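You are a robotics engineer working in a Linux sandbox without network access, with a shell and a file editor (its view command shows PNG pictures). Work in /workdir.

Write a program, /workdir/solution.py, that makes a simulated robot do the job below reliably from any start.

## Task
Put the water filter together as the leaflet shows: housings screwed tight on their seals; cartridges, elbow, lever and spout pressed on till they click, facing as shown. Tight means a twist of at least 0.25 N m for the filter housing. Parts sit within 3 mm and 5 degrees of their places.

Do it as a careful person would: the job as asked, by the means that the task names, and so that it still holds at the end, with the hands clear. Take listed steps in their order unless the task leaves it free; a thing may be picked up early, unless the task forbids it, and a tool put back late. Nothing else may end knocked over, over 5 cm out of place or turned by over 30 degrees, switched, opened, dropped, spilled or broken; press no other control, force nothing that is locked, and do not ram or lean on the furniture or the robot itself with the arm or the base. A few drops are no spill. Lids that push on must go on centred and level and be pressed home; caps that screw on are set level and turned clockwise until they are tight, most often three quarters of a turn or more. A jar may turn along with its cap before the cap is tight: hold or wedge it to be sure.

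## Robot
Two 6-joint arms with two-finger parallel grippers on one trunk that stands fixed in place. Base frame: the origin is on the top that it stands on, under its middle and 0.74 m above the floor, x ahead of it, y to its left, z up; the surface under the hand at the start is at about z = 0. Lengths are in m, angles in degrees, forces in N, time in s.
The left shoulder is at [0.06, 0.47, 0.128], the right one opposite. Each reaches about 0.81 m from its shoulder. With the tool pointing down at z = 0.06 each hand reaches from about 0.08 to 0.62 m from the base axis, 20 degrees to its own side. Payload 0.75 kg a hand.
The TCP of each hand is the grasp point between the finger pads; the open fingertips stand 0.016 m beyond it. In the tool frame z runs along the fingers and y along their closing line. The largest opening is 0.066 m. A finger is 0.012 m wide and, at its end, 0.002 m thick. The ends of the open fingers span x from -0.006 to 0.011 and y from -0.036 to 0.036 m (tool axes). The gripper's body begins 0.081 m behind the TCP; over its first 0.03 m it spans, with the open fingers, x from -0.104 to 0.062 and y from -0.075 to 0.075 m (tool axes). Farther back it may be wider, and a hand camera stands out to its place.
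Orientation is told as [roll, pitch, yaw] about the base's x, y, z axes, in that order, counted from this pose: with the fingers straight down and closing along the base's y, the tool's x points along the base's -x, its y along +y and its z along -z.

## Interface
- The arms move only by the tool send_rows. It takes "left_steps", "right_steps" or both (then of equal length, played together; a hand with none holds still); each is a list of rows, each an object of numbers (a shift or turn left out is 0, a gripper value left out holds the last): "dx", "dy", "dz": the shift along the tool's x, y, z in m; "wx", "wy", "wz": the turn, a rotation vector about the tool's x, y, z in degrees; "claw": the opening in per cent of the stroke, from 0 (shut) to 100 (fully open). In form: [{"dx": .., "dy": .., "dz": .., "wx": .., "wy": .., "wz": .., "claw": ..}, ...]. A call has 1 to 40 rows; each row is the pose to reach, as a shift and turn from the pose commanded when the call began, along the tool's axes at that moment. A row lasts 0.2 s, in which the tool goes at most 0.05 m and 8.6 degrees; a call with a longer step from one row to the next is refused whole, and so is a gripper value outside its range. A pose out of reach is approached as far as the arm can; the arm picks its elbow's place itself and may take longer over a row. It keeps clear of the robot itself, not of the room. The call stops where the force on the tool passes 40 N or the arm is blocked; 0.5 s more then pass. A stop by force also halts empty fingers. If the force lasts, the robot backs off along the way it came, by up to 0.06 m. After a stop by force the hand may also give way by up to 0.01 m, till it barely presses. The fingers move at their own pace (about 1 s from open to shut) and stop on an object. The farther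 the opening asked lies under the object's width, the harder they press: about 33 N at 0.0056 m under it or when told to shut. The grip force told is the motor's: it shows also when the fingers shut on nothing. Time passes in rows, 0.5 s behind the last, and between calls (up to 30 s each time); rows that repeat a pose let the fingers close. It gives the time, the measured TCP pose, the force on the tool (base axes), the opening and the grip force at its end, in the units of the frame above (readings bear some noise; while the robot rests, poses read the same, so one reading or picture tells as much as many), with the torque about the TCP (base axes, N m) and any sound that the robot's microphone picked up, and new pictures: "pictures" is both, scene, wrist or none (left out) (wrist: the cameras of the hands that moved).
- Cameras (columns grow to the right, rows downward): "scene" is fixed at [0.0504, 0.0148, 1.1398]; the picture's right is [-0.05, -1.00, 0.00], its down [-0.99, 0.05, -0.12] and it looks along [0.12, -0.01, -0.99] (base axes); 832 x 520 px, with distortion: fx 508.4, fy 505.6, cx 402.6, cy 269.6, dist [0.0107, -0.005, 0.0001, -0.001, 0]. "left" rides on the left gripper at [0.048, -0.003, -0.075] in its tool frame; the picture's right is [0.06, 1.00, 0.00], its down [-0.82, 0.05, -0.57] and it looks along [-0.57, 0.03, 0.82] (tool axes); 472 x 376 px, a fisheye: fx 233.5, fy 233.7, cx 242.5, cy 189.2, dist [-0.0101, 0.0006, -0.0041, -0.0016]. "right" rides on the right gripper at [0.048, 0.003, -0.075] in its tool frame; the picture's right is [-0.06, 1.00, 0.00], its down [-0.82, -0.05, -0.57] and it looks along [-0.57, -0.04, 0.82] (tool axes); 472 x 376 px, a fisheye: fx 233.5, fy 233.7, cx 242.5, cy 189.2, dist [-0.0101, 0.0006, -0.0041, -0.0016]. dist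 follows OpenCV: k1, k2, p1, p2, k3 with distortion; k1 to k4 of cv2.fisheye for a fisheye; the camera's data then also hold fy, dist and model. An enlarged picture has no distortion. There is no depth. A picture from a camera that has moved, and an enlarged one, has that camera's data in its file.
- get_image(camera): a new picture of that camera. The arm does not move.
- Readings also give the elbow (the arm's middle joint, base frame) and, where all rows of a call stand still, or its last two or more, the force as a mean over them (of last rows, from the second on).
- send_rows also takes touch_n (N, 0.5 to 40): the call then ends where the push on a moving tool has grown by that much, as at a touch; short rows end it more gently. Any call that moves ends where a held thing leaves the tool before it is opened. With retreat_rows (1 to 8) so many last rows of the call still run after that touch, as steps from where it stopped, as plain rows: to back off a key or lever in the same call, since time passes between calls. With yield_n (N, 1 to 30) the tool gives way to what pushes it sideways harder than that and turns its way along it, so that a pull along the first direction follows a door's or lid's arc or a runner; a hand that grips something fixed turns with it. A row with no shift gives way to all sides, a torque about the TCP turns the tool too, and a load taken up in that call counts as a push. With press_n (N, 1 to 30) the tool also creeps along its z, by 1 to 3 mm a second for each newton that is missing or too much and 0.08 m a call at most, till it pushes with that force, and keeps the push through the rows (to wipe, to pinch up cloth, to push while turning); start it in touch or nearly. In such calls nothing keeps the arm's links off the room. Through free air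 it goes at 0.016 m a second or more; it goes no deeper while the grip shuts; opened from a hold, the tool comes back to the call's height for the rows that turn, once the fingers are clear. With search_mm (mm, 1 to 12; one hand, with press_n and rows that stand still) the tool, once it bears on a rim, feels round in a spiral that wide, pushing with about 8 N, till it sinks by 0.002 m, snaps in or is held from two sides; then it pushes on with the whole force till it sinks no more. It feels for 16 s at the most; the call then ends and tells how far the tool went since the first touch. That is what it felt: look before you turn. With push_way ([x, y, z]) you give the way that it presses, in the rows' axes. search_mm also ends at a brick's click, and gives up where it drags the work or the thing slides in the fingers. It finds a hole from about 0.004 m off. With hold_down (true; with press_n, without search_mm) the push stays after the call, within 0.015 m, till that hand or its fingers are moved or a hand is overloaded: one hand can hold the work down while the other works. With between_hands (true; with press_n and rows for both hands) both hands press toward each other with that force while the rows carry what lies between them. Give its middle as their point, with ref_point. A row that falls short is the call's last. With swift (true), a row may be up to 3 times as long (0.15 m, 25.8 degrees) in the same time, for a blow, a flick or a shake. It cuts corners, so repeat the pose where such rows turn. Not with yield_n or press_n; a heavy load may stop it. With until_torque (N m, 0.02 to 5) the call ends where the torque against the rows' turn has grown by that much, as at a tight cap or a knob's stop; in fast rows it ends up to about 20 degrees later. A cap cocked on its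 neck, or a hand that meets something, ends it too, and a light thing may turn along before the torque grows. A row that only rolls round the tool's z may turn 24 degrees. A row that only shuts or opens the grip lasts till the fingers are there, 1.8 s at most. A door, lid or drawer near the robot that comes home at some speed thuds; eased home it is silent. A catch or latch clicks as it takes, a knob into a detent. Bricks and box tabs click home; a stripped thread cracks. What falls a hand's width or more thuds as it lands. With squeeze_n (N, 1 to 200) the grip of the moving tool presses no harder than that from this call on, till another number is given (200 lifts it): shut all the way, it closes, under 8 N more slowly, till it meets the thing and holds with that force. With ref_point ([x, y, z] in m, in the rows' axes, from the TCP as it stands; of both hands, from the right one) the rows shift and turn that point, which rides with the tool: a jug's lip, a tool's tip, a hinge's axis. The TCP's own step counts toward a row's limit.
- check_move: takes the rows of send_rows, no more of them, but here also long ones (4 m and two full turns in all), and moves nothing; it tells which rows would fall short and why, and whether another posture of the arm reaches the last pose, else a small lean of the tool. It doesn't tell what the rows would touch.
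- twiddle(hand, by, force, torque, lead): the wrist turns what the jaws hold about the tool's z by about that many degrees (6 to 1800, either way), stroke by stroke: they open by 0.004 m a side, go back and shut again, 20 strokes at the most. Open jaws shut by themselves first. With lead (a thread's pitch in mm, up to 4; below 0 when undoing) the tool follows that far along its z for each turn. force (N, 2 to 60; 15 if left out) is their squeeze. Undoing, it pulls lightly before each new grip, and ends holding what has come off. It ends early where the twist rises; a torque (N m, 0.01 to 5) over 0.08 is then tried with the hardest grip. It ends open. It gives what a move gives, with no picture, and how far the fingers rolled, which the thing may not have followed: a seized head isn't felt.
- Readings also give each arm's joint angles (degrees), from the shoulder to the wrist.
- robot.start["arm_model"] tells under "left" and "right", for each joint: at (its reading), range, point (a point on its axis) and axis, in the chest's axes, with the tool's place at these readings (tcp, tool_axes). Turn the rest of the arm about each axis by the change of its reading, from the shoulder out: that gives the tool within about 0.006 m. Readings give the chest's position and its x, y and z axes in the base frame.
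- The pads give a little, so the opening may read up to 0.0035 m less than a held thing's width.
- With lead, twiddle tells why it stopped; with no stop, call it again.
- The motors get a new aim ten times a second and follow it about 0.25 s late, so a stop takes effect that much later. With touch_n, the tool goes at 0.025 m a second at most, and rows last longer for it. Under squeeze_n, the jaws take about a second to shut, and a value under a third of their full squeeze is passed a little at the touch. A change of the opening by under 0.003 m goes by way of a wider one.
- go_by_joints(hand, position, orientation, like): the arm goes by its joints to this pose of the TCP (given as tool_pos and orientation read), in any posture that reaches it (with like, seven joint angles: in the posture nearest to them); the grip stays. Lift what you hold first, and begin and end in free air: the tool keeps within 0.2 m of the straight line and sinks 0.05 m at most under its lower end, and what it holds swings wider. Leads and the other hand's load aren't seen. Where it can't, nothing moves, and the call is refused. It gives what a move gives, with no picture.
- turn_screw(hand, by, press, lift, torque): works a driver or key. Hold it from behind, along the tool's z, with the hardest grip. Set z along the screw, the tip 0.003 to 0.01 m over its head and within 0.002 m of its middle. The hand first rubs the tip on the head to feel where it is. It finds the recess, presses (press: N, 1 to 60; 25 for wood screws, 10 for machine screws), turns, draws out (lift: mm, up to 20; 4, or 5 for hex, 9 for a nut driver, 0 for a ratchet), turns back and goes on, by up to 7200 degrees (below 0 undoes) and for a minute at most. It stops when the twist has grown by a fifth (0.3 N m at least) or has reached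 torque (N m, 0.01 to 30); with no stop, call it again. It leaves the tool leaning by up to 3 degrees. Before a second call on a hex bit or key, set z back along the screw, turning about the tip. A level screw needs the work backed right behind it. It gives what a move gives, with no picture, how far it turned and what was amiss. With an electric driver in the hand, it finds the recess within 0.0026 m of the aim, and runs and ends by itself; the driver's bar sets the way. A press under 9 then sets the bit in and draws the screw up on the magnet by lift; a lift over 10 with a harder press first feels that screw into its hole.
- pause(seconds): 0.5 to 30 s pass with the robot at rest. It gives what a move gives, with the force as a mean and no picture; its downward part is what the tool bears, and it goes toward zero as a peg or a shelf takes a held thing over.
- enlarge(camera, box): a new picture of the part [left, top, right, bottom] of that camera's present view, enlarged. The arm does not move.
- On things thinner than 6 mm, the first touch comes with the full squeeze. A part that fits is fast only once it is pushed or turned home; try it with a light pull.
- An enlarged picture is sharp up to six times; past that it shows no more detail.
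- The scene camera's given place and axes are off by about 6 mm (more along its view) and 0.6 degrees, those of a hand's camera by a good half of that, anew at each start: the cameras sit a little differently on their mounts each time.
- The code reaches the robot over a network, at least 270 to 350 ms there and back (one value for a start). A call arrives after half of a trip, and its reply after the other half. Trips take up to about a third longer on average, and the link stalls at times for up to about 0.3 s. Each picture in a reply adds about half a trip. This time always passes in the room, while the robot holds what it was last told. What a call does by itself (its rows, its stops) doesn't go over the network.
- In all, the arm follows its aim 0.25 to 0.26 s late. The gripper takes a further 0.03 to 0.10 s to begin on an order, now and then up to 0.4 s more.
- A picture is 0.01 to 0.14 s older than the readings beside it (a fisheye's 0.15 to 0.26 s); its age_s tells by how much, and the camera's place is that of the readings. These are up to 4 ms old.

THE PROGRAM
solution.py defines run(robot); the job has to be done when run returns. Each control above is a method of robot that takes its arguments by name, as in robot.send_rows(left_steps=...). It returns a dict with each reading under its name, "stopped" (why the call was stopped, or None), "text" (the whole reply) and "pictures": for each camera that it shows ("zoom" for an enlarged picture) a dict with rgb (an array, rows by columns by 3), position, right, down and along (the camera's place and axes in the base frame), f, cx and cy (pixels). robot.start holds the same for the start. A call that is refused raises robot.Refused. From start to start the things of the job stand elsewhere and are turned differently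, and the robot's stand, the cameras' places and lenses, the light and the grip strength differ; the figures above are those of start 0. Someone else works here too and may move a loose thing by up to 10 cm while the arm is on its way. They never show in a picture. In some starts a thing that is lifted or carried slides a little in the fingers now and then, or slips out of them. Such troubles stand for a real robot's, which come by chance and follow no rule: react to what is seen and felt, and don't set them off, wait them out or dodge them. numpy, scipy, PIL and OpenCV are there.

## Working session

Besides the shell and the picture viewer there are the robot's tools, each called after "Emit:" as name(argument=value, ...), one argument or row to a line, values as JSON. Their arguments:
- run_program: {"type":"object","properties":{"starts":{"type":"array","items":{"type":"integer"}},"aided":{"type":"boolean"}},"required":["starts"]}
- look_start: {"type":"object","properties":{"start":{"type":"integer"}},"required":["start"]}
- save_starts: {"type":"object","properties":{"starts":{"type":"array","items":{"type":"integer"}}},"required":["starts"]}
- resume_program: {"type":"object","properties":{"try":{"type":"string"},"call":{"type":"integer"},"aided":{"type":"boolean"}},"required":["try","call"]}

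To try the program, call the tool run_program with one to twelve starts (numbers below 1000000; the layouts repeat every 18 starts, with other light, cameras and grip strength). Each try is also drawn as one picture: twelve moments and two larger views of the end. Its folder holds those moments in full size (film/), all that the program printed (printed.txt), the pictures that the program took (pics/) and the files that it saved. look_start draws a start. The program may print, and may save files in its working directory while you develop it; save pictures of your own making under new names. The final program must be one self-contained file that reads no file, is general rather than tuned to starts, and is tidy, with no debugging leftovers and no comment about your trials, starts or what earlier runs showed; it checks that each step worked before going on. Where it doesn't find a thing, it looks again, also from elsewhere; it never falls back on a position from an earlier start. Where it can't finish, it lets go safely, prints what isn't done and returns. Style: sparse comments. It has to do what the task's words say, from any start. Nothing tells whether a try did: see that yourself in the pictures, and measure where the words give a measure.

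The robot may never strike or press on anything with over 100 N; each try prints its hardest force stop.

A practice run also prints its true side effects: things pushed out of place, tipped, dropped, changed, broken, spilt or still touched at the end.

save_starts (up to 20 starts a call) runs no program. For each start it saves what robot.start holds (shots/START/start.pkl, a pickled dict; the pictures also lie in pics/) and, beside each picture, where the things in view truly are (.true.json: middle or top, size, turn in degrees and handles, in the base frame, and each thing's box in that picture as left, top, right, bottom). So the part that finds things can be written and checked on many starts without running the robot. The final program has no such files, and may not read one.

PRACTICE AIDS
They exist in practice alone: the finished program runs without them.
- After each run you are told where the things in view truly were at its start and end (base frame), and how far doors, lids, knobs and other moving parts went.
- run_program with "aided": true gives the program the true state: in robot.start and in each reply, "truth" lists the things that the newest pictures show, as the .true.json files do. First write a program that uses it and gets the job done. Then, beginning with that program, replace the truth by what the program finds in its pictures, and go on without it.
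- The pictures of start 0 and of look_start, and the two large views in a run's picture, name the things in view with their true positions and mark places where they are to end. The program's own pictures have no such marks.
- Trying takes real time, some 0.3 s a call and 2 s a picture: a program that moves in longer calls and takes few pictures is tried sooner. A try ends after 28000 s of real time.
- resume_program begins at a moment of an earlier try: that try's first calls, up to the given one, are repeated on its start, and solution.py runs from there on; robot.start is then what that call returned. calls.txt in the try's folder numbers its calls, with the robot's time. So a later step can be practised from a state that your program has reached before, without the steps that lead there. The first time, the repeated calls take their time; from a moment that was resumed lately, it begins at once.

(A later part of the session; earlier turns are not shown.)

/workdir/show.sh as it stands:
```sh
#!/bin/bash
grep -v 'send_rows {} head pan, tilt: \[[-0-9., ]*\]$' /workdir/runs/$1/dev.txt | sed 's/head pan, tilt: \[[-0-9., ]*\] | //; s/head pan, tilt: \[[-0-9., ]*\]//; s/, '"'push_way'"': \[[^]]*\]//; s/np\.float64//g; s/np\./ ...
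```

Emit:
run_program(
  starts=[84,85,86,87,88,89,90,91],
  aided=true,
)

```text
start 84: the program ran to its end; ended at 2372 s after 1060 calls; force stops 1, the hardest at 50 N; side effects: none; picture: runs/025_start84/film.png
truly, at the start (base frame, m): water filter foot middle [0.283, -0.063, 0.03], turned -96.0 degrees; filter seal middle [0.243, 0.302, 0.015], turned 93.0 degrees; filter seal middle [0.249, 0.192, 0.015], turned 93.0 degrees; inlet elbow middle [0.63, 0.236, 0.008], turned -80.0 degrees; flow lever middle [0.311, -0.326, 0.016], turned 108.0 degrees; sediment cartridge middle [0.394, 0.323, 0.054], turned -136.0 degrees; carbon cartridge middle [0.539, 0.161, 0.05], turned 94.0 degrees; filter housing middle [0.467, -0.08, 0.072], turned 13.0 degrees; filter housing middle [0.435, -0.213, 0.072], turned -168.0 degrees; filter spout middle [0.41, -0.405, 0.088], turned -90.0 degrees; grey housing tray middle [0.345, -0.405, 0.01], turned -90.0 degrees; grey cartridge tray middle [0.321, 0.251, 0.01], turned -87.0 degrees; filter leaflet middle [0.617, -0.143, 0.133], turned -91.0 degrees
truly, at the end (base frame, m): water filter foot middle [0.285, -0.06, 0.03], turned -97.0 degrees; filter seal middle [0.309, -0.113, 0.034], turned 41.0 degrees; filter seal middle [0.321, -0.013, 0.034], turned 101.0 degrees; inlet elbow middle [0.249, 0.027, 0.055], turned -97.0 degrees; flow lever middle [0.215, -0.123, 0.052], turned -98.0 degrees; sediment cartridge middle [0.321, -0.014, 0.098], turned -176.0 degrees; carbon cartridge middle [0.309, -0.113, 0.098], turned 42.0 degrees; filter housing middle [0.321, -0.014, 0.108], turned 4.0 degrees; filter housing middle [0.309, -0.113, 0.108], turned -175.0 degrees; filter spout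 middle [0.211, -0.049, 0.117], turned -99.0 degrees; grey housing tray middle [0.345, -0.405, 0.01], turned -90.0 degrees; grey cartridge tray middle [0.321, 0.251, 0.01], turned -87.0 degrees
first housing: the housing slipped out of the fingers
first housing: the housing slipped out of the fingers
spout: the spout slipped out of the fingers
spout: the fingers missed the spout
spout: the right arm was stopped in row 3 (right hand): the force on the tool passed its limit at 50 N (the readings are from after the stop); the commanded pose is now the measured one
The filter is put together.

start 85: the program ran to its end; ended at 2180 s after 1064 calls; force stops 0; side effects: none; picture: runs/025_start85/film.png
truly, at the start (base frame, m): water filter foot middle [0.335, 0.051, 0.03], turned -95.0 degrees; filter seal middle [0.27, 0.43, 0.015], turned 90.0 degrees; filter seal middle [0.27, 0.32, 0.015], turned 90.0 degrees; inlet elbow middle [0.482, 0.138, 0.008], turned -154.0 degrees; flow lever middle [0.206, 0.039, 0.012], turned 61.0 degrees; sediment cartridge middle [0.59, 0.339, 0.05], turned 112.0 degrees; carbon cartridge middle [0.319, 0.57, 0.05], turned -108.0 degrees; filter housing middle [0.329, -0.352, 0.076], turned -153.0 degrees; filter housing middle [0.156, -0.113, 0.072], turned 64.0 degrees; filter spout middle [0.421, -0.255, 0.088], turned -93.0 degrees; grey cartridge tray middle [0.345, 0.375, 0.01], turned -90.0 degrees; grey housing tray middle [0.357, -0.251, 0.01], turned -93.0 degrees; filter leaflet middle [0.625, 0.059, 0.133], turned -90.0 degrees
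truly, at the end (base frame, m): water filter foot middle [0.335, 0.05, 0.03], turned -95.0 degrees; filter seal middle [0.36, -0.002, 0.034], turned 87.0 degrees; filter seal middle [0.369, 0.097, 0.034], turned 72.0 degrees; inlet elbow middle [0.296, 0.135, 0.055], turned -95.0 degrees; flow lever middle [0.267, -0.016, 0.052], turned -95.0 degrees; sediment cartridge middle [0.37, 0.097, 0.099], turned -153.0 degrees; carbon cartridge middle [0.36, -0.003, 0.098], turned 46.0 degrees; filter housing middle [0.36, -0.002, 0.108], turned -122.0 degrees; filter housing middle [0.37, 0.097, 0.108], turned 81.0 degrees; filter spout middle [0.261, 0.057, 0.117], turned -95.0 degrees; grey cartridge tray middle [0.344, 0.376, 0.01], turned -90.0 degrees; grey housing tray middle [0.355, -0.252, 0.01], turned -94.0 degrees
lever: the lever slipped out of the fingers
sediment cartridge: the sediment slipped out of the fingers
sediment cartridge: the base is not where it was
carbon cartridge: the carbon does not go in
spout: the spout faces the wrong way
The filter is put together.

start 86: the program ran to its end; ended at 2323 s after 1063 calls; force stops 1, the hardest at 52 N; side effects: none; picture: runs/025_start86/film.png
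truly, at the start (base frame, m): water filter foot middle [0.228, 0.029, 0.03], turned -75.0 degrees; filter seal middle [0.289, 0.412, 0.015], turned 94.0 degrees; filter seal middle [0.297, 0.303, 0.015], turned 94.0 degrees; inlet elbow middle [0.469, 0.103, 0.008], turned 166.0 degrees; flow lever middle [0.188, -0.304, 0.012], turned -2.0 degrees; sediment cartridge middle [0.418, 0.376, 0.054], turned 26.0 degrees; carbon cartridge middle [0.425, 0.026, 0.05], turned 14.0 degrees; filter housing middle [0.151, -0.186, 0.072], turned -15.0 degrees; filter housing middle [0.425, -0.104, 0.072], turned -83.0 degrees; filter spout middle [0.421, -0.318, 0.088], turned -88.0 degrees; grey housing tray middle [0.357, -0.32, 0.01], turned -88.0 degrees; grey cartridge tray middle [0.368, 0.363, 0.01], turned -86.0 degrees; filter leaflet middle [0.625, 0.01, 0.133], turned -90.0 degrees
truly, at the end (base frame, m): water filter foot middle [0.229, 0.03, 0.03], turned -74.0 degrees; filter seal middle [0.27, -0.01, 0.034], turned 39.0 degrees; filter seal middle [0.244, 0.086, 0.034], turned 67.0 degrees; inlet elbow middle [0.161, 0.095, 0.055], turned -75.0 degrees; flow lever middle [0.112, 0.207, 0.012], turned -149.0 degrees; sediment cartridge middle [0.243, 0.086, 0.098], turned -22.0 degrees; carbon cartridge middle [0.271, -0.01, 0.098], turned -6.0 degrees; filter housing middle [0.271, -0.01, 0.108], turned -45.0 degrees; filter housing middle [0.244, 0.086, 0.108], turned -134.0 degrees; filter spout middle [0.157, 0.009, 0.117], turned -73.0 degrees; grey cartridge tray middle [0.368, 0.363, 0.01], turned -86.0 degrees; grey housing tray middle [0.356, -0.32, 0.01], turned -88.0 degrees
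lever: the lever slipped out of the fingers
lever: the lever does not come to lie in a useful way
lever: the lever is not where it was
lever: the left arm was stopped in row 1 (left hand): the force on the tool passed its limit at 52 N (the readings are from after the stop); the commanded pose is now the measured one
first housing: the housing slipped out of the fingers
The filter is put together.

start 87: the program ran to its end; ended at 2035 s after 970 calls; force stops 0; side effects: none; picture: runs/025_start87/film.png
truly, at the start (base frame, m): water filter foot middle [0.284, 0.088, 0.03], turned 180.0 degrees; filter seal middle [0.255, 0.524, 0.015], turned 91.0 degrees; filter seal middle [0.256, 0.414, 0.015], turned 91.0 degrees; inlet elbow middle [0.476, 0.165, 0.008], turned 34.0 degrees; flow lever middle [0.469, -0.016, 0.012], turned -161.0 degrees; sediment cartridge middle [0.358, 0.508, 0.054], turned -89.0 degrees; carbon cartridge middle [0.427, 0.251, 0.05], turned 180.0 degrees; filter housing middle [0.166, -0.155, 0.072], turned 20.0 degrees; filter housing middle [0.541, -0.217, 0.072], turned 96.0 degrees; filter spout middle [0.382, -0.262, 0.088], turned -100.0 degrees; grey cartridge tray middle [0.331, 0.47, 0.01], turned -89.0 degrees; grey housing tray middle [0.318, -0.251, 0.01], turned -100.0 degrees; filter leaflet middle [0.625, 0.11, 0.133], turned -90.0 degrees
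truly, at the end (base frame, m): water filter foot middle [0.284, 0.088, 0.03], turned 180.0 degrees; filter seal middle [0.334, 0.057, 0.034], turned 17.0 degrees; filter seal middle [0.234, 0.058, 0.034], turned 43.0 degrees; inlet elbow middle [0.365, 0.134, 0.055], turned -180.0 degrees; flow lever middle [0.212, 0.15, 0.052], turned 180.0 degrees; sediment cartridge middle [0.334, 0.058, 0.098], turned -155.0 degrees; carbon cartridge middle [0.234, 0.058, 0.098], turned 144.0 degrees; filter housing middle [0.334, 0.058, 0.108], turned 28.0 degrees; filter housing middle [0.234, 0.058, 0.108], turned 146.0 degrees; filter spout middle [0.285, 0.163, 0.117], turned 179.0 degrees; grey cartridge tray middle [0.332, 0.475, 0.01], turned -90.0 degrees; grey housing tray middle [0.319, -0.25, 0.01], turned -100.0 degrees
first seal: the seal slipped out of the fingers
elbow: the elbow faces the wrong way
lever: the lever slipped out of the fingers
spout: the spout cannot be made out in the hand
spout: the spout slipped out of the fingers
The filter is put together.

start 88: the program ran to its end; ended at 1897 s after 863 calls; force stops 0; side effects: none; picture: runs/025_start88/film.png
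truly, at the start (base frame, m): water filter foot middle [0.202, 0.022, 0.03], turned 38.0 degrees; filter seal middle [0.193, 0.395, 0.015], turned 94.0 degrees; filter seal middle [0.199, 0.286, 0.015], turned 94.0 degrees; inlet elbow middle [0.495, 0.314, 0.008], turned 32.0 degrees; flow lever middle [0.23, -0.21, 0.016], turned -165.0 degrees; sediment cartridge middle [0.425, 0.108, 0.05], turned -179.0 degrees; carbon cartridge middle [0.381, -0.03, 0.05], turned 38.0 degrees; filter housing middle [0.082, -0.23, 0.072], turned 51.0 degrees; filter housing middle [0.249, -0.378, 0.076], turned -18.0 degrees; filter spout middle [0.36, -0.305, 0.088], turned -90.0 degrees; filter leaflet middle [0.575, 0.01, 0.133], turned -90.0 degrees; grey housing tray middle [0.295, -0.305, 0.01], turned -90.0 degrees; grey cartridge tray middle [0.271, 0.345, 0.01], turned -86.0 degrees
truly, at the end (base frame, m): water filter foot middle [0.202, 0.022, 0.03], turned 38.0 degrees; filter seal middle [0.223, 0.076, 0.034], turned 65.0 degrees; filter seal middle [0.144, 0.015, 0.034], turned 140.0 degrees; inlet elbow middle [0.168, -0.065, 0.055], turned 38.0 degrees; flow lever middle [0.297, 0.019, 0.052], turned 39.0 degrees; sediment cartridge middle [0.144, 0.015, 0.099], turned 153.0 degrees; carbon cartridge middle [0.223, 0.077, 0.098], turned 59.0 degrees; filter housing middle [0.144, 0.015, 0.108], turned 23.0 degrees; filter housing middle [0.223, 0.077, 0.108], turned 68.0 degrees; filter spout middle [0.351, -0.366, 0.018], turned 162.0 degrees; grey cartridge tray middle [0.27, 0.346, 0.01], turned -86.0 degrees; grey housing tray middle [0.295, -0.305, 0.01], turned -90.0 degrees
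first seal: the seal slipped out of the fingers
elbow: the elbow slipped out of the fingers
spout: the spout does not click
spout: the spout cannot be made out in the hand
spout: the spout does not click
spout: the spout slipped out of the fingers
The filter is put together.

start 89: the program ran to its end; ended at 1686 s after 780 calls; force stops 0; side effects: none; picture: runs/025_start89/film.png
truly, at the start (base frame, m): water filter foot middle [0.199, -0.02, 0.03], turned -64.0 degrees; filter seal middle [0.22, 0.33, 0.015], turned 90.0 degrees; filter seal middle [0.22, 0.22, 0.015], turned 90.0 degrees; inlet elbow middle [0.148, 0.291, 0.012], turned -75.0 degrees; flow lever middle [0.403, -0.147, 0.012], turned -180.0 degrees; sediment cartridge middle [0.344, 0.448, 0.05], turned -140.0 degrees; carbon cartridge middle [0.418, -0.076, 0.05], turned -8.0 degrees; filter housing middle [0.405, 0.027, 0.072], turned 157.0 degrees; filter housing middle [0.231, -0.267, 0.076], turned -153.0 degrees; filter spout middle [0.35, -0.393, 0.088], turned -105.0 degrees; grey housing tray middle [0.287, -0.376, 0.01], turned -105.0 degrees; grey cartridge tray middle [0.295, 0.275, 0.01], turned -90.0 degrees; filter leaflet middle [0.565, -0.031, 0.133], turned -90.0 degrees
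truly, at the end (base frame, m): water filter foot middle [0.201, -0.02, 0.03], turned -64.0 degrees; filter seal middle [0.251, -0.052, 0.034], turned 5.0 degrees; filter seal middle [0.206, 0.038, 0.034], turned 92.0 degrees; inlet elbow middle [0.124, 0.032, 0.055], turned -64.0 degrees; flow lever middle [0.177, -0.112, 0.052], turned -64.0 degrees; sediment cartridge middle [0.206, 0.038, 0.098], turned 165.0 degrees; carbon cartridge middle [0.25, -0.052, 0.098], turned 7.0 degrees; filter housing middle [0.206, 0.038, 0.108], turned 128.0 degrees; filter housing middle [0.25, -0.052, 0.108], turned -149.0 degrees; filter spout middle [0.134, -0.053, 0.117], turned -63.0 degrees; grey housing tray middle [0.287, -0.376, 0.01], turned -105.0 degrees; grey cartridge tray middle [0.294, 0.274, 0.01], turned -90.0 degrees
first seal: the seal slipped out of the fingers
sediment cartridge: the sediment slipped out of the fingers
The filter is put together.

start 90: the program ran to its end; ended at 2235 s after 1017 calls; force stops 2, the hardest at 45 N; side effects: none; picture: runs/025_start90/film.png
truly, at the start (base frame, m): water filter foot middle [0.301, 0.024, 0.03], turned 94.0 degrees; filter seal middle [0.262, 0.412, 0.015], turned 92.0 degrees; filter seal middle [0.267, 0.302, 0.015], turned 92.0 degrees; inlet elbow middle [0.322, 0.174, 0.008], turned -122.0 degrees; flow lever middle [0.161, -0.282, 0.013], turned 96.0 degrees; sediment cartridge middle [0.447, 0.073, 0.05], turned -136.0 degrees; carbon cartridge middle [0.39, 0.468, 0.054], turned -57.0 degrees; filter housing middle [0.233, -0.2, 0.076], turned 58.0 degrees; filter housing middle [0.555, -0.262, 0.072], turned 119.0 degrees; filter spout middle [0.38, -0.274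, 0.088], turned -99.0 degrees; grey cartridge tray middle [0.339, 0.36, 0.01], turned -88.0 degrees; grey housing tray middle [0.316, -0.263, 0.01], turned -99.0 degrees; filter leaflet middle [0.625, 0.06, 0.133], turned -90.0 degrees
truly, at the end (base frame, m): water filter foot middle [0.301, 0.024, 0.03], turned 94.0 degrees; filter seal middle [0.267, 0.072, 0.034], turned 46.0 degrees; filter seal middle [0.275, -0.028, 0.034], turned 51.0 degrees; inlet elbow middle [0.354, -0.053, 0.055], turned 94.0 degrees; flow lever middle [0.357, 0.101, 0.052], turned 94.0 degrees; sediment cartridge middle [0.275, -0.028, 0.098], turned -160.0 degrees; carbon cartridge middle [0.268, 0.072, 0.098], turned -124.0 degrees; filter housing middle [0.267, 0.072, 0.108], turned 71.0 degrees; filter housing middle [0.275, -0.028, 0.108], turned 147.0 degrees; filter spout middle [0.375, 0.03, 0.117], turned 94.0 degrees; grey cartridge tray middle [0.339, 0.36, 0.01], turned -88.0 degrees; grey housing tray middle [0.316, -0.263, 0.01], turned -99.0 degrees
elbow: the elbow slipped out of the fingers
elbow: the fingers missed the elbow
lever: the lever slipped out of the fingers
lever: the left arm was stopped in row 3 (left hand): the force on the tool passed its limit at 42 N (the readings are from after the stop); the commanded pose is now the measured one
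lever: the left arm was stopped in row 3 (left hand): the force on the tool passed its limit at 45 N (the readings are from after the stop); the commanded pose is now the measured one
spout: the spout faces the wrong way
The filter is put together.

start 91: the program ran to its end; ended at 2090 s after 937 calls; force stops 0; side effects: none; picture: runs/025_start91/film.png
truly, at the start (base frame, m): water filter foot middle [0.358, 0.08, 0.03], turned -48.0 degrees; filter seal middle [0.27, 0.48, 0.015], turned 90.0 degrees; filter seal middle [0.27, 0.37, 0.015], turned 90.0 degrees; inlet elbow middle [0.485, 0.381, 0.011], turned 57.0 degrees; flow lever middle [0.155, 0.003, 0.012], turned 38.0 degrees; sediment cartridge middle [0.447, 0.507, 0.054], turned 125.0 degrees; carbon cartridge middle [0.593, 0.416, 0.05], turned -178.0 degrees; filter housing middle [0.226, -0.28, 0.076], turned 136.0 degrees; filter housing middle [0.259, -0.185, 0.076], turned -86.0 degrees; filter spout middle [0.378, -0.217, 0.088], turned -94.0 degrees; grey cartridge tray middle [0.345, 0.425, 0.01], turned -90.0 degrees; grey housing tray middle [0.313, -0.213, 0.01], turned -94.0 degrees; filter leaflet middle [0.618, 0.064, 0.133], turned -91.0 degrees
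truly, at the end (base frame, m): water filter foot middle [0.358, 0.08, 0.03], turned -48.0 degrees; filter seal middle [0.414, 0.064, 0.034], turned 23.0 degrees; filter seal middle [0.347, 0.138, 0.034], turned 66.0 degrees; inlet elbow middle [0.268, 0.109, 0.055], turned -47.0 degrees; flow lever middle [0.36, -0.014, 0.052], turned -48.0 degrees; sediment cartridge middle [0.346, 0.138, 0.099], turned 82.0 degrees; carbon cartridge middle [0.414, 0.064, 0.098], turned 136.0 degrees; filter housing middle [0.413, 0.064, 0.108], turned 76.0 degrees; filter housing middle [0.346, 0.138, 0.108], turned -85.0 degrees; filter spout middle [0.302, 0.03, 0.117], turned -47.0 degrees; grey cartridge tray middle [0.344, 0.425, 0.01], turned -90.0 degrees
elbow: the elbow slipped out of the fingers
lever: the lever slipped out of the fingers
The filter is put together.
```

```bash
cd /workdir; for s in 86 88; do echo == $s; ./show.sh 025_start$s | grep -E 'PLAN|TROUBLE|DONE|inspect |DEVDROP|FAILED|rough|natural' | cut -c1-200 | head -70; done
```

```text
== 86
[57 158s]   inspect spout True est-true [2.2,3.6,-1.6] yaw -88.1/-88 tilt 1.9/2
[67 194s]   inspect elbow True est-true [0.8,3.3,-1.7] yaw 165.8/166 tilt 90.3/90
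[68 206s] PLAN first seal left True 0.22 row 2 lean 1 0 yaw -0
[101 253s] DONE first seal
[101 253s] PLAN second seal left True 0.32 row 2 lean 1 0 yaw -0
[137 316s] DONE second seal
[137 316s] PLAN elbow left False 2.28 row 4 lean 1 0 yaw -88
[165 374s]   inspect elbow True est-true [1.3,3.5,-1.1] yaw -162.6/-162 tilt 89.8/90
[165 374s] PLAN elbow left True 3.13 row 33 lean 38 52 yaw 0
[203 444s] DONE elbow
[203 444s] PLAN lever right True 0.3 row 31 lean 1 0 yaw 0
[216 472s] DEVDROP lever 5
[218 478s] TROUBLE the lever slipped out of the fingers
[224 488s]   inspect base (True_,(0.88),200,'[-0.5,0.9,0.1] [0.0,0.2,-0.1]')
[245 540s]   inspect lever True est-true [0.6,4.2,-2.9] yaw -167.7/-168 tilt 179.9/180
[246 551s]   natural plan ('right',int64(176),(7.4),True_)
[246 551s] PLAN lever right False 7.41 row 176 lean 20 20 yaw -108
[277 613s]   inspect lever True est-true [1.4,5.2,-2.1] yaw 177.4/177 tilt 179.4/180
[277 613s] PLAN lever left False 9.13 row 155 lean 40 40 yaw -29
[312 696s]   inspect lever True est-true [-1.6,2.5,-3.5] yaw -100.9/-101 tilt 179.8/180
[312 696s] PLAN lever left False 6.27 row 158 lean 0 0 yaw 174
[340 761s]   inspect lever True est-true [0.5,2.4,-1.6] yaw 97.2/97 tilt 179.4/180
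[340 761s] PLAN lever left False 4.76 row 137 lean 30 30 yaw 5
[375 833s]   inspect lever True est-true [0.8,3.3,-2.8] yaw -69.0/-69 tilt 179.5/180
[375 833s] PLAN lever left False 6.2 row 158 lean 0 0 yaw -106
[391 874s] TROUBLE the lever does not come to lie in a useful way
[397 884s]   inspect base (True_,(0.92),246,'[-0.1,0.1,-0.2] [-0.0,0.1,-0.1]')
[417 922s]   inspect lever True est-true [0.4,2.6,-2.3] yaw 179.1/179 tilt 179.7/180
[427 947s]   inspect spout True est-true [0.9,4.0,-2.2] yaw -87.5/-88 tilt 0.8/2
[428 958s] PLAN lever left False 5.28 row 138 lean 30 30 yaw -98
[453 1010s]   inspect lever True est-true [0.2,1.9,-2.8] yaw -171.6/-172 tilt 179.5/180
[453 1010s] PLAN lever left False 6.29 row 178 lean 0 0 yaw 63
[480 1074s]   inspect lever True est-true [-0.4,2.8,-2.7] yaw -10.9/-11 tilt 179.8/180
[480 1074s] PLAN lever left False 13.29 row 86 lean 45 45 yaw -161
[490 1097s] TROUBLE the lever is not where it was
[496 1110s]   inspect base (True_,(0.87),210,'[-0.4,0.8,-0.2] [-0.1,0.1,0.0]')
[516 1149s]   inspect lever True est-true [1.3,2.3,-3.1] yaw -5.2/-5 tilt 179.0/180
[517 1159s] PLAN lever left False 6.16 row 179 lean 1 0 yaw 53
[544 1215s]   inspect lever True est-true [-0.4,2.5,-1.3] yaw -20.9/-21 tilt 179.8/180
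[544 1215s] PLAN lever left False 4.34 row 136 lean 30 30 yaw -73
[571 1280s]   inspect lever True est-true [0.3,4.1,-1.4] yaw -147.9/-148 tilt 179.6/180
[571 1280s] PLAN lever left False 6.55 row 132 lean 45 45 yaw 30
[584 1308s] TROUBLE the left arm was stopped in row 1 (left hand): the force on the tool passed its limit at 52 N (the readings are from after the stop); the commanded pose is now the measured one
[584 1308s] FAILED lever
[587 1317s] DONE lever
[587 1317s] PLAN sediment cartridge left True 0.1 row 6 lean 1 0 yaw 0
[625 1375s] DONE sediment cartridge
[625 1375s] PLAN carbon cartridge left True 0.2 row 5 lean 15 15 yaw -0
[663 1441s] DONE carbon cartridge
[663 1441s] PLAN first housing right True 0.68 row 13 lean 46 45 yaw 0
[678 1475s] DEVDROP housing 14
[680 1482s] TROUBLE the housing slipped out of the fingers
[686 1493s]   inspect base (True_,(0.9),177,'[-0.7,0.6,-0.0] [-0.0,0.1,-0.0]')
[706 1533s]   inspect housing True est-true [0.0,3.0,-1.6] yaw -71.3/-72 tilt 90.2/90
[707 1545s]   natural plan ('left',int64(19),(0.8),False_)
[707 1545s]   forced rough 29
[707 1545s] PLAN first housing right False -13.04 row 29 lean 50 40 yaw -3
[738 1609s]   inspect housing True est-true [2.0,5.1,-3.3] yaw -78.8/102 tilt 90.7/90
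[738 1609s] PLAN first housing left True 1.18 row 11 lean 17 75 yaw -0
[839 1851s] DONE first housing
[839 1851s] PLAN second housing right True 0.99 row 12 lean 31 60 yaw -0
[981 2163s] DONE second housing
[981 2163s] PLAN spout right True 0.49 row 30 lean 13 12 yaw 0
[1053 2289s] DONE spout
== 88
[55 158s]   inspect spout True est-true [3.1,-4.8,-1.3] yaw -90.0/-90 tilt 1.9/2
[65 191s]   inspect elbow True est-true [5.3,-5.0,-1.6] yaw 31.6/32 tilt 90.2/90
[66 200s] PLAN first seal left True 0.26 row 2 lean 1 0 yaw 0
[78 219s] DEVDROP seal 14
[80 226s] TROUBLE the seal slipped out of the fingers
[86 242s]   inspect base (True_,(0.88),202,'[0.5,0.0,0.0] [-0.1,-0.0,-0.1]')
[106 289s]   inspect seal True est-true [1.3,-3.9,1.7] yaw 174.3/73 tilt 22.5/22
[107 305s]   natural plan ('left',int64(6),(2.0),False_)
[107 305s]   forced rough 10
[107 305s] PLAN first seal left False -13.55 row 10 lean 2 0 yaw 29
[137 362s]   inspect seal True est-true [2.5,-5.1,0.2] yaw -1.4/65 tilt 0.5/0
[137 362s] PLAN first seal left True 0.67 row 1 lean 8 20 yaw 0
[178 429s] DONE first seal
[178 429s] PLAN second seal left True 1.75 row 6 lean 1 0 yaw 0
[220 495s] DONE second seal
[220 495s] PLAN elbow left False 2.3 row 4 lean 1 0 yaw -129
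[231 524s] DEVDROP elbow 7
[233 529s] TROUBLE the elbow slipped out of the fingers
[238 540s]   inspect base (True_,(0.91),217,'[-0.6,1.6,-0.1] [-0.0,0.1,0.1]')
[258 590s]   inspect elbow True est-true [4.2,-4.6,-3.4] yaw -64.8/-64 tilt 90.5/90
[259 600s]   natural plan ('left',int64(91),(6.4),False_)
[259 600s]   forced rough 182
[259 600s] PLAN elbow left False -13.48 row 182 lean 3 0 yaw 101
[285 661s]   inspect elbow True est-true [2.6,-4.2,-0.2] yaw 138.9/139 tilt 89.8/90
[285 661s] PLAN elbow left False 2.17 row 40 lean 1 0 yaw 134
[313 722s]   inspect elbow True est-true [2.7,-3.2,-0.2] yaw 172.3/172 tilt 89.9/90
[313 722s] PLAN elbow right True 1.46 row 11 lean 30 60 yaw -0
[358 807s] DONE elbow
[358 807s] PLAN lever right True 0.34 row 26 lean 15 15 yaw -0
[403 888s] DONE lever
[403 888s] PLAN sediment cartridge left True 0.07 row 6 lean 1 0 yaw 0
[440 949s] DONE sediment cartridge
[440 949s] PLAN carbon cartridge right True 0.29 row 4 lean 30 30 yaw 0
[491 1034s] DONE carbon cartridge
[491 1034s] PLAN first housing right True 0.38 row 14 lean 30 30 yaw -0
[604 1302s] DONE first housing
[604 1302s] PLAN second housing right True 0.8 row 14 lean 29 30 yaw 0
[727 1581s] DONE second housing
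[727 1581s] PLAN spout right True 0.24 row 7 lean 2 0 yaw -0
[793 1713s] TROUBLE the spout does not click
[800 1733s]   inspect base (True_,(0.94),161,'[0.2,1.0,0.2] [0.0,-0.1,-0.2]')
[807 1747s] PLAN spout right True 1.26 row 7 lean 47 0 yaw -0
[813 1762s] TROUBLE the spout cannot be made out in the hand
[819 1788s]   inspect base (True_,(0.95),152,'[0.7,1.5,0.2] [-0.0,-0.0,-0.2]')
[826 1802s] PLAN spout right True 3.26 row 7 lean 47 0 yaw -0
[849 1853s] TROUBLE the spout does not click
[852 1868s] TROUBLE the spout slipped out of the fingers
[852 1868s] FAILED spout
[854 1872s] DONE spout
```

```bash
cd /workdir; cat src/job.py
```

```text
# ---- The job

class Step:
    """A part's seat in the base's frame (mm), and how far above it the part first meets the base."""

    def __init__(self, name, kind, seat, entry):
        self.name, self.kind, self.seat, self.entry = name, kind, pose(p=np.array(seat) / 1000), entry / 1000
        self.thing = None


STEPS = (('first seal', 'seal', (-50, 30, 32), 16), ('second seal', 'seal', (50, 30, 32), 16),
         ('elbow', 'elbow', (-72, -47, 34), 14), ('lever', 'lever', (72, -47, 39), 11),
         ('sediment cartridge', 'sediment', (-50, 30, 48), 12), ('carbon cartridge', 'carbon', (50, 30, 48), 12),
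         ('first housing', 'housing', (-50, 30, 36), 112), ('second housing', 'housing', (50, 30, 36), 112),
         ('spout', 'spout', (0, -47, 32.5), 15.5))
PITCH, TIGHT, IN_PLACE, ATTEMPTS = 0.003, 0.27, (0.004, 3.5), 8
WRIST_DRAG = 0.12, 0.35  # N m that the joints' friction adds to a twist: upright, and more with the sine of the lean


class Job:
    def __init__(self, world):
        self.world, self.last = world, None

    def miss(self, thing):
        if thing.seat is None:
            self.world.forget(thing)
        raise Trouble('the %s is not where it was' % thing.kind)

    def grasp(self, move):
        """Closes a hand on a part, after two looks on the way in; tells the pose that the hand went for."""
        world, thing, grasps = self.world, move.thing, GRASPS[move.thing.kind]
        arm, T = world.arms[move.side], tool_at(move.side, move.pick[0])
        world.spot, self.last = thing.middle, move
        world.park(world.other(arm))
        if arm.reading.width < STROKE - 0.003:
            arm.claw(STROKE)
        arm.travel(move.pick[3])
        for distance in (0.03, 0):
            view, others = world.zoom(world.look(arm.side), thing.corners, 25), world.scenery(thing)
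            socketed = thing.seat is not None and thing.kind not in ROUND
            thing.doubt = spread(0.0015, [1.5, 1.5, 5]) if socketed else spread([0.006, 0.006, 0.002], [2, 2, 6])
            fit = thing.refine(view, others, spread(0.0006, 0.3))
            note('  sight', thing.kind, round(fit.score, 2), round(fit.count), pg(fit.miss), truth_of(thing)); snap('sight', view, world, thing)  #dev
            if not fit.good:
                self.miss(thing)
            if thing.seat is not None:
                thing.seat = inv(world.calibration.base()) @ thing.T
            T = min(thing.T @ grasps.G[move.row], key=lambda option: np.linalg.norm(option - T))
            thing.T = T @ inv(grasps.G[move.row, 0])
            if distance:
                arm.claw(grasps.opening[move.row])
            arm.slide(backed(T, distance), 0.3)
            arm.trim(backed(T, distance), within=0.0012)
        if thing.kind == 'seal' and grasps.cost[move.row]:
            arm.slide(raised(T, -0.002), 0.1, 2)
        self.close(arm, thing, move.row)
        return arm, T

    def close(self, arm, thing, row):
        arm.claw(0)
        note('  width', mm(arm.reading.width))  #dev
        if abs(arm.reading.width + 0.001 - GRASPS[thing.kind].width[row]) > 0.004:
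            raise Trouble('the fingers missed the %s' % thing.kind)
        arm.held, arm.grip, arm.row = thing, inv(arm.T) @ thing.T, row
        arm.grip[1, 3] -= apply(arm.grip, arm.pinch)[1]

    def let_go(self, arm):
        thing = arm.held
        self.world.scenery()
        if thing.seat is not None:
            thing.seat = inv(self.world.calibration.base()) @ thing.T
        arm.held = None
        arm.claw(arm.reading.width + 0.022)

    def release(self, arm):
        self.let_go(arm)
        arm.slide(backed(arm.T, STAND_OFF), 0.4)

    def put_down(self, arm, move):
        goal = move.end.T
        arm.travel(move.place[1])
        if arm.held.kind in ROUND:
            goal = goal @ pose(rz(heading((inv(goal) @ arm.T @ arm.grip)[:, 0])))
        self.place(arm, raised(goal, 0.012))
        arm.slide(raised(goal, -0.002) @ inv(arm.grip), 0.12)
        arm.held.unsure = arm.held.kind not in ROUND or goal[2, 2] < 0.9 or GRASPS[arm.held.kind].rough[arm.row]
        self.release(arm)

    def bring(self, step):
        """Takes a part, by way of the table if need be, and holds it over its seat; tells the seat as it will go in."""
        world, yaws = self.world, (0,) if step.kind in ROUND else range(-180, 180, 30)
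        for _ in range(5):
            arm = next((arm for arm in world.arms.values() if arm.held), None)
            things = [arm.held] if arm else [thing for thing in world.all(step.kind) if thing.seat is None]
            seat, moves = raised(world.calibration.base() @ step.seat, 0.005 * (step.kind == 'seal')), []
            for thing in things:
                if thing.unsure and not inspect(world, thing):
                    raise Trouble('the %s is not where it was' % thing.kind)
                goals = [Stop(world, thing, seat @ pose(rz(a)), step.entry + 0.02, (1.5 + abs(a) / 180) * (a != 0)) for a in yaws]
                move = first_move(world, thing, goals)
                moves += [(move.cost + 9 * (move.end not in goals), len(moves), move.end in goals, move)] if move else []
            if not moves:
                for thing in [] if arm else things:
                    world.forget(thing)
                raise Trouble('no %s can be brought to its place' % step.kind)
            _, _, direct, move = min(moves)
            note('PLAN', step.name, move.side, direct, round(move.cost, 2), 'row', move.row, 'lean %.0f %.0f' % tuple(angle_between(tool_at(move.side, q[0])[:3, 2], -Z) for q in (move.pick, move.place)), 'yaw %.0f' % heading((inv(seat) @ move.end.T)[:, 0]))  #dev
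            if not arm:
                arm, _ = self.grasp(move)
                arm.slide(raised(arm.T, 0.04), 0.4)
                world.refuted.clear()
            world.park(world.other(arm))
            dev_drop(arm, step)  #dev
            if direct:
                arm.travel(move.place[1])
                return arm, step.seat @ pose(rz(heading((inv(seat) @ move.end.T)[:, 0])))
            self.put_down(arm, move)
        raise Trouble('the %s does not come to lie in a useful way' % step.kind)

    def watch(self, arm, step):
        """Takes the other hand's camera to a side view of the work."""
        world, across, base = self.world, arm.T[:3, 1], self.world.calibration.base()
        points = apply(base @ step.seat, np.outer([0, 0.01, 0.03, 0.05], Z) + step.entry * Z)
        world.go_to_see(world.other(arm), np.vstack([points, points, apply(base, BASE_MARKS)]), (0.24, 0.4),
                        (30, 58 if step.kind == 'spout' else 75), [arm.held],
                        lambda q, eyes: 1 - np.abs(unit(eyes - points[0]) @ across))

    def behold(self, arm, thing, socket):
        """Enlarged views of a part at the base from both hands, and the pose of the base that they agree on."""
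        world, (foot,) = self.world, self.world.all('base')
        others, wide = world.scenery(foot), world.look(arm.side)
        views = [world.zoom(wide, np.vstack([thing.corners, socket]), 12)]
        fit = world.follow_base([wide, *views])
        base, seen = wide.T @ fit.in_camera if fit.good else world.calibration.base(), fit.good
        anchor = fit  #dev
        if not world.parked(world.other(arm)):
            far = world.zoom(world.look(world.other(arm).side), np.vstack([thing.corners, foot.corners]), 5)
            anchor = Fit([far], foot.model, base, spread(0.003, 0.5), others)
            if anchor.score > 0.5:
                far.T = base @ inv(anchor.T) @ far.T
                views, seen = [far, *views], True
        note('  base %.2f/%d anchor %.2f/%d %s' % (fit.score, fit.count, anchor.score, anchor.count, pg(anchor.miss)))  #dev
        if not seen:
            raise Trouble('the base is not where it was')
        return views, base

    def measure(self, arm, socket, slip):
        """Finds the held part in the hand, where it may have slid by about slip; tells the pose of the base."""
        views, base = self.behold(arm, arm.held, socket)
        keep_views(self.world, views, 'hand', arm)  #dev
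        find_in_hand(self.world, arm, views, slip)
        for k, view in enumerate(views): snap('measure%d' % k, view, self.world, arm.held, *self.world.all('base'))  #dev
        return base

    def place(self, arm, T, speed=0.3):
        arm.slide(T @ inv(arm.grip), speed)
        arm.trim(T @ inv(arm.grip), T[:3, 3])

    def off(self, arm, T):
        return gap(arm.T @ arm.grip, T, T[:3, 3])

    def insert(self, arm, seat, entry, hovering=False):
        """Leads the held part's lower end a little way in; tells its seat as the cameras saw it."""
        world, thing = self.world, arm.held
        socket = apply(world.calibration.base() @ seat, rz(np.arange(0, 360, 90)) @ [thing.model.half[0] + 0.003, 0, entry])
        for offset in [0 * X, 0 * X, *(rz(np.arange(0, 720, 144)) @ X * 0.0018)]:
            for _ in range(3):
                goal = self.measure(arm, socket, 0.002 if hovering else 0.0035) @ seat
                if thing.kind in ROUND:
                    goal = goal @ pose(rz(heading((inv(goal) @ thing.T)[:, 0])))
                aim = pose(p=offset) @ goal
                close, hovering = hovering and np.linalg.norm(self.off(arm, aim)[:2]) < 0.004, True
                self.place(arm, raised(aim, entry + 0.005), 0.2)
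                if close:
                    break
            note('  hover', pg(self.off(arm, goal)))  #dev
            for push in (0, 1):
                arm.slide(raised(aim, entry - 0.007) @ inv(arm.grip), 0.12, push)
                note('  lowered', push, pg(self.off(arm, goal)), force_of(arm), world.sounds)  #dev
                if self.off(arm, goal)[2] < entry - 0.0035:
                    return goal
            arm.slide(raised(aim, entry + 0.006) @ inv(arm.grip), 0.2)
        raise Trouble('the %s does not go in' % thing.kind)

    def check(self, step, arm=None, height=np.inf, turn=np.inf):
        """Measures how far a part that was let go stands above its seat, and how far it is turned.

        Where it is not seen, or seems to be off by more than height or turn, it is looked at from elsewhere."""
        world, thing, seen, result = self.world, step.thing, [], None
        for _ in range(3):
            world.scenery()
            arm = arm or take_post(world, thing.corners[::9], *near_look(thing, seen)[1:])
            if not arm:
                raise Trouble('no hand can look at the %s' % step.kind)
            views, base = self.behold(arm, thing, thing.corners)
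            expected = base @ pose(rz(heading(thing.seat[:, 0])), [*step.seat[:2, 3], thing.seat[2, 3]])
            keep_views(world, views, 'check', thing, expected=expected, base=base)  #dev
            if find_seated(world, thing, views, expected):
                thing.seat, before = inv(base) @ thing.T, result
                foot = apply(inv(step.seat) @ thing.seat, thing.model.corners[thing.model.corners[:, 2] < 0.0001])
                result = foot[:, 2].max(), 0 if step.kind in ROUND else abs(heading(thing.seat[:, 0]))
                note('  check', step.name, mm(result[0]), 'tilt %.1f yaw %.1f' % (angle_between(thing.seat[:3, 2], Z), heading(thing.seat[:, 0])), true_seat(thing))  #dev
                for k, view in enumerate(views): snap('check%d' % k, view, world, thing)  #dev
                if before or result[0] < height and result[1] < turn:
                    break
            arm, seen = None, seen + views
        if not result:
            thing.seat = None
            self.miss(thing)
        return result

    def redo(self, step, why):
        step.thing.seat, step.thing.unsure = None, step.kind == 'seal'
        raise Trouble('the %s %s' % (step.kind, why))

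    def confirm(self, step, arm=None):
        height, turn = self.check(step, arm, *IN_PLACE)
        if height > IN_PLACE[0]:
            self.redo(step, 'is not down on its seat')
        if turn > IN_PLACE[1]:
            self.redo(step, 'faces the wrong way')

    def lay_seal(self, step, arm, goal):
        if arm:
            arm.slide(raised(goal, 0.002) @ inv(arm.grip), 0.12)
            self.release(arm)
        self.confirm(step, arm)

    def align(self, step):
        """Turns a part that is loose in its socket to face the right way, and keeps hold of it."""
        world, thing = self.world, step.thing
        for _ in range(8):
            world.scenery()
            yaw = 0 if step.kind in ROUND else heading(thing.seat[:, 0])
            stroke = Stroke(world, thing, -yaw)
            note('STROKE', stroke.side, stroke.row, round(stroke.angle), round(stroke.cost, 1))  #dev
            arm, _ = self.grasp(stroke)
            last, pivot = abs(stroke.angle + yaw) < 0.1, apply(thing.T, arm.pinch * Z)
            angle = -heading(thing.seat[:, 0]) if last and yaw else stroke.angle
            arm.swing(arm.T, pivot, (0, angle), speed=0.4)
            if last:
                facing = world.calibration.base()[:3, :3] if yaw else rz(heading(thing.T[:, 0]))
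                return arm, pose(facing, [*pivot[:2], step.seat[2, 3]])
            self.release(arm)
            self.check(step, arm)
        raise Trouble('the %s cannot be turned round' % step.kind)

    def press_on(self, step, arm, goal):
        """Presses straight down, harder and harder, till the part clicks."""
        world = self.world
        if arm and abs(heading(step.thing.seat[:, 0])) > 1:
            self.release(arm)
            self.check(step, arm)
            arm = None
        if not arm:
            arm, goal = self.align(step)
        aim, point = raised(goal, -0.001), apply(goal, arm.pinch)
        for force in (2, 5, 8, 12, 16, 20, 24):
            if world.sounds[-1:] == ['snap']:
                break
            arm.follow(posture_near(arm.side, aim @ inv(arm.grip), arm.q)[None], 0.12, force)
            off = gap(arm.T @ arm.grip, goal, point)
            note('  press', force, pg(self.off(arm, goal)), force_of(arm), world.sounds)  #dev
            aim = nudged(aim, -0.6 * off * [1, 1, 0, 1, 1, 1], point)
            if off[2] < -0.006:
                break
        if world.sounds[-1:] != ['snap']:
            self.redo(step, 'does not click')
        self.release(arm)
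        self.confirm(step, arm)
        if world.sounds[-1:] != ['snap']:
            raise Trouble('the %s has come loose again' % step.kind)

    def twist(self, arm, start, pivot, angle):
        """Turns a housing by up to an angle; tells how far, and whether the wrist has felt it tight."""
        limit = TIGHT + WRIST_DRAG[0] + WRIST_DRAG[1] * np.linalg.norm(start[:2, 2])
        done, firm, stopped = 0, 0, False
        while done > angle or stopped or firm:
            end, options = (done - 7, {'push': 7}) if firm or stopped else (angle, {'push': 3, 'until_torque': 0.35})
            reply = arm.swing(start, pivot, (done, end), PITCH / 360, speed=0.8, **options)
            stopped, torque = reply['stopped'], reply[arm.side + '_wrist_torque'][2]
            done = (heading((arm.T @ inv(start))[:, 0]) - 20) % 360 - 340 if stopped else end
            note('  turn', round(done), bool(stopped), force_of(arm), round(limit, 2), self.world.sounds)  #dev
            if not stopped and (torque > limit + 0.3 or firm and firm + torque > 2 * limit):
                return done, True
            firm = torque if not stopped and torque > limit - 0.05 and done > angle - 15 else 0
        return done, False

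    def strokes(self, thing):
        """Turns a housing clockwise by a turn or so, stroke by stroke; tells whether it has become tight."""
        stroke, turned = Stroke(self.world, thing, -300), 0
        note('STROKE', stroke.side, stroke.row, round(stroke.angle), round(stroke.cost, 1))  #dev
        arm, start = self.grasp(stroke)
        upright, pivot = thing.T, apply(thing.T, arm.pinch)
        while True:
            angle, tight = self.twist(arm, raised(start, turned * PITCH / 360), pivot, stroke.angle)
            turned += angle
            if tight or turned < -400:
                arm.follow(arm.q[None], 0.5)
                self.release(arm)
                return arm, tight
            self.let_go(arm)
            arm.swing(raised(start, turned * PITCH / 360), pivot, (angle, 0))
            arm.trim(raised(start, turned * PITCH / 360), within=0.0012)
            thing.T = raised(upright, turned * PITCH / 360)
            self.close(arm, thing, stroke.row)

    def screw_on(self, step, arm, goal):
        """Turns a housing till it feels tight and is seen to sit on its seal."""
        if arm:
            arm.slide(raised(goal, 0.006) @ inv(arm.grip), 0.12, 2)
            note('  down', pg(self.off(arm, goal)), force_of(arm), self.world.sounds)  #dev
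            self.release(arm)
            self.check(step, arm)
        for rounds in range(5):
            self.world.scenery()
            arm, tight = self.strokes(step.thing)
            height, _ = self.check(step, arm, 0.002 if tight else np.inf)
            if tight and height < 0.002:
                return
            if height > 0.008 and rounds:
                self.redo(step, 'has not caught the thread')
        raise Trouble('the housing is not tight on its seal')

    def mount(self, step):
        world, arm, goal = self.world, None, None
        if not step.thing or step.thing.seat is None:
            arm, seat = self.bring(step)
            step.thing, world.spot = arm.held, arm.T[:3, 3]
            self.watch(arm, step)
            world.sounds.clear()
            goal = self.insert(arm, seat, step.entry)
            if step.kind == 'housing':
                arm.slide(raised(goal, 0.098) @ inv(arm.grip), 0.12)
                self.place(arm, raised(goal, 0.03))
                goal = self.insert(arm, seat, 0.0145, True)
            step.thing.seat = seat
        {'seal': self.lay_seal, 'housing': self.screw_on}.get(step.kind, self.press_on)(step, arm, goal)

    def retreat(self, arm):
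        """Gets a hand clear of things: up with what it carries, else back with open fingers."""
        world = self.world
        if arm.held and arm.held.seat is not None:
            self.let_go(arm)
        elif not arm.held and arm.reading.width < STROKE - 0.003:
            arm.claw(arm.reading.width + 0.022)
        for way in (0, 0.04, 0.075, 0.11, 0.14):
            path = straight(arm.side, arm.q, raised(arm.T, way) if arm.held else backed(arm.T, way))
            if np.isfinite(strain(path)).all() and clearance(arm.side, path[-1], arm.balls(), world.obstacles(arm)) > 0.025:
                return way and arm.follow(path[1:], 0.3)

    def do(self, step):
        """Carries a step through; after a mishap it gets clear, looks at everything again and goes on from there."""
        world = self.world
        for attempt in range(ATTEMPTS):
            try:
                if attempt:
                    for arm in world.arms.values():
                        self.retreat(arm)
                    for arm in world.arms.values():
                        world.park(arm)
                    take_stock(world, [world.spot, world.calibration.base()[:3, 3]])
                return self.mount(step)
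            except Trouble as trouble:
                print('%s: %s' % (step.name, trouble))
                note('TROUBLE', trouble); keep_views(world, [], 'state')  #dev
                if self.last:
                    world.spoilt[self.last.side, self.last.thing.kind][self.last.row] += 1 + attempt
        raise Trouble('the %s failed too often' % step.name)

    def holds(self, step):
        """Tells whether a part that stands in the open is still in its place."""
        try:
            if step.kind not in ROUND:
                self.confirm(step)
        except Trouble as trouble:
            print('last look: %s' % trouble)
            note('TROUBLE', trouble)  #dev
        return step.thing.seat is not None

    def prepare(self):
        """Finds the base, learns the arms' errors from it and finds all parts."""
        world = self.world
        for _ in range(3):
            try:
                world.things, world.calibration = [], Calibration()
                for arm in world.arms.values():
                    world.park(arm)
                find_base(world)
                for arm in world.arms.values():
                    world.park(world.other(arm))
                    world.calibrate(arm)
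                take_stock(world)
                world.begun = True
                return
            except Trouble as trouble:
                print('looking round: %s' % trouble)
                note('TROUBLE', trouble)  #dev
        raise Trouble('the parts cannot be found')

    def clear(self):
        """Lays down what is held and takes the hands away."""
        world = self.world
        for arm in world.arms.values():
            try:
                self.retreat(arm)
                if arm.held:
                    here = Stop(world, arm.held, arm.held.T)
                    here.keep_to(arm)
                    moves = [Move(arm.held, here, Stop(world, arm.held, T, wary=False, rough=True)) for T in free_spots(world, arm.held, 60)]
                    for move in sorted((move for move in moves if move.cost < np.inf), key=lambda move: move.cost)[:1]:
                        self.put_down(arm, move)
                world.park(arm)
            except Trouble as trouble:
                print('The %s hand is not clear: %s' % (arm.side, trouble))


def run(robot):
    job, steps = Job(World(robot)), [Step(*step) for step in STEPS]
    steps = dev_steps(steps)  #dev
    left = list(steps)
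    try:
        job.prepare()
        for _ in range(2):
            while left:
                job.do(left[0])
                note('DONE', left[0].name)  #dev
                left.pop(0)
            left = [step for step in steps if not job.holds(step)]
            if not left:
                break
    except Trouble as trouble:
        print('Stopped: %s.' % trouble)
    job.clear()
    print('Not done: %s.' % ', '.join(step.name for step in left) if left else 'The filter is put together.')
```

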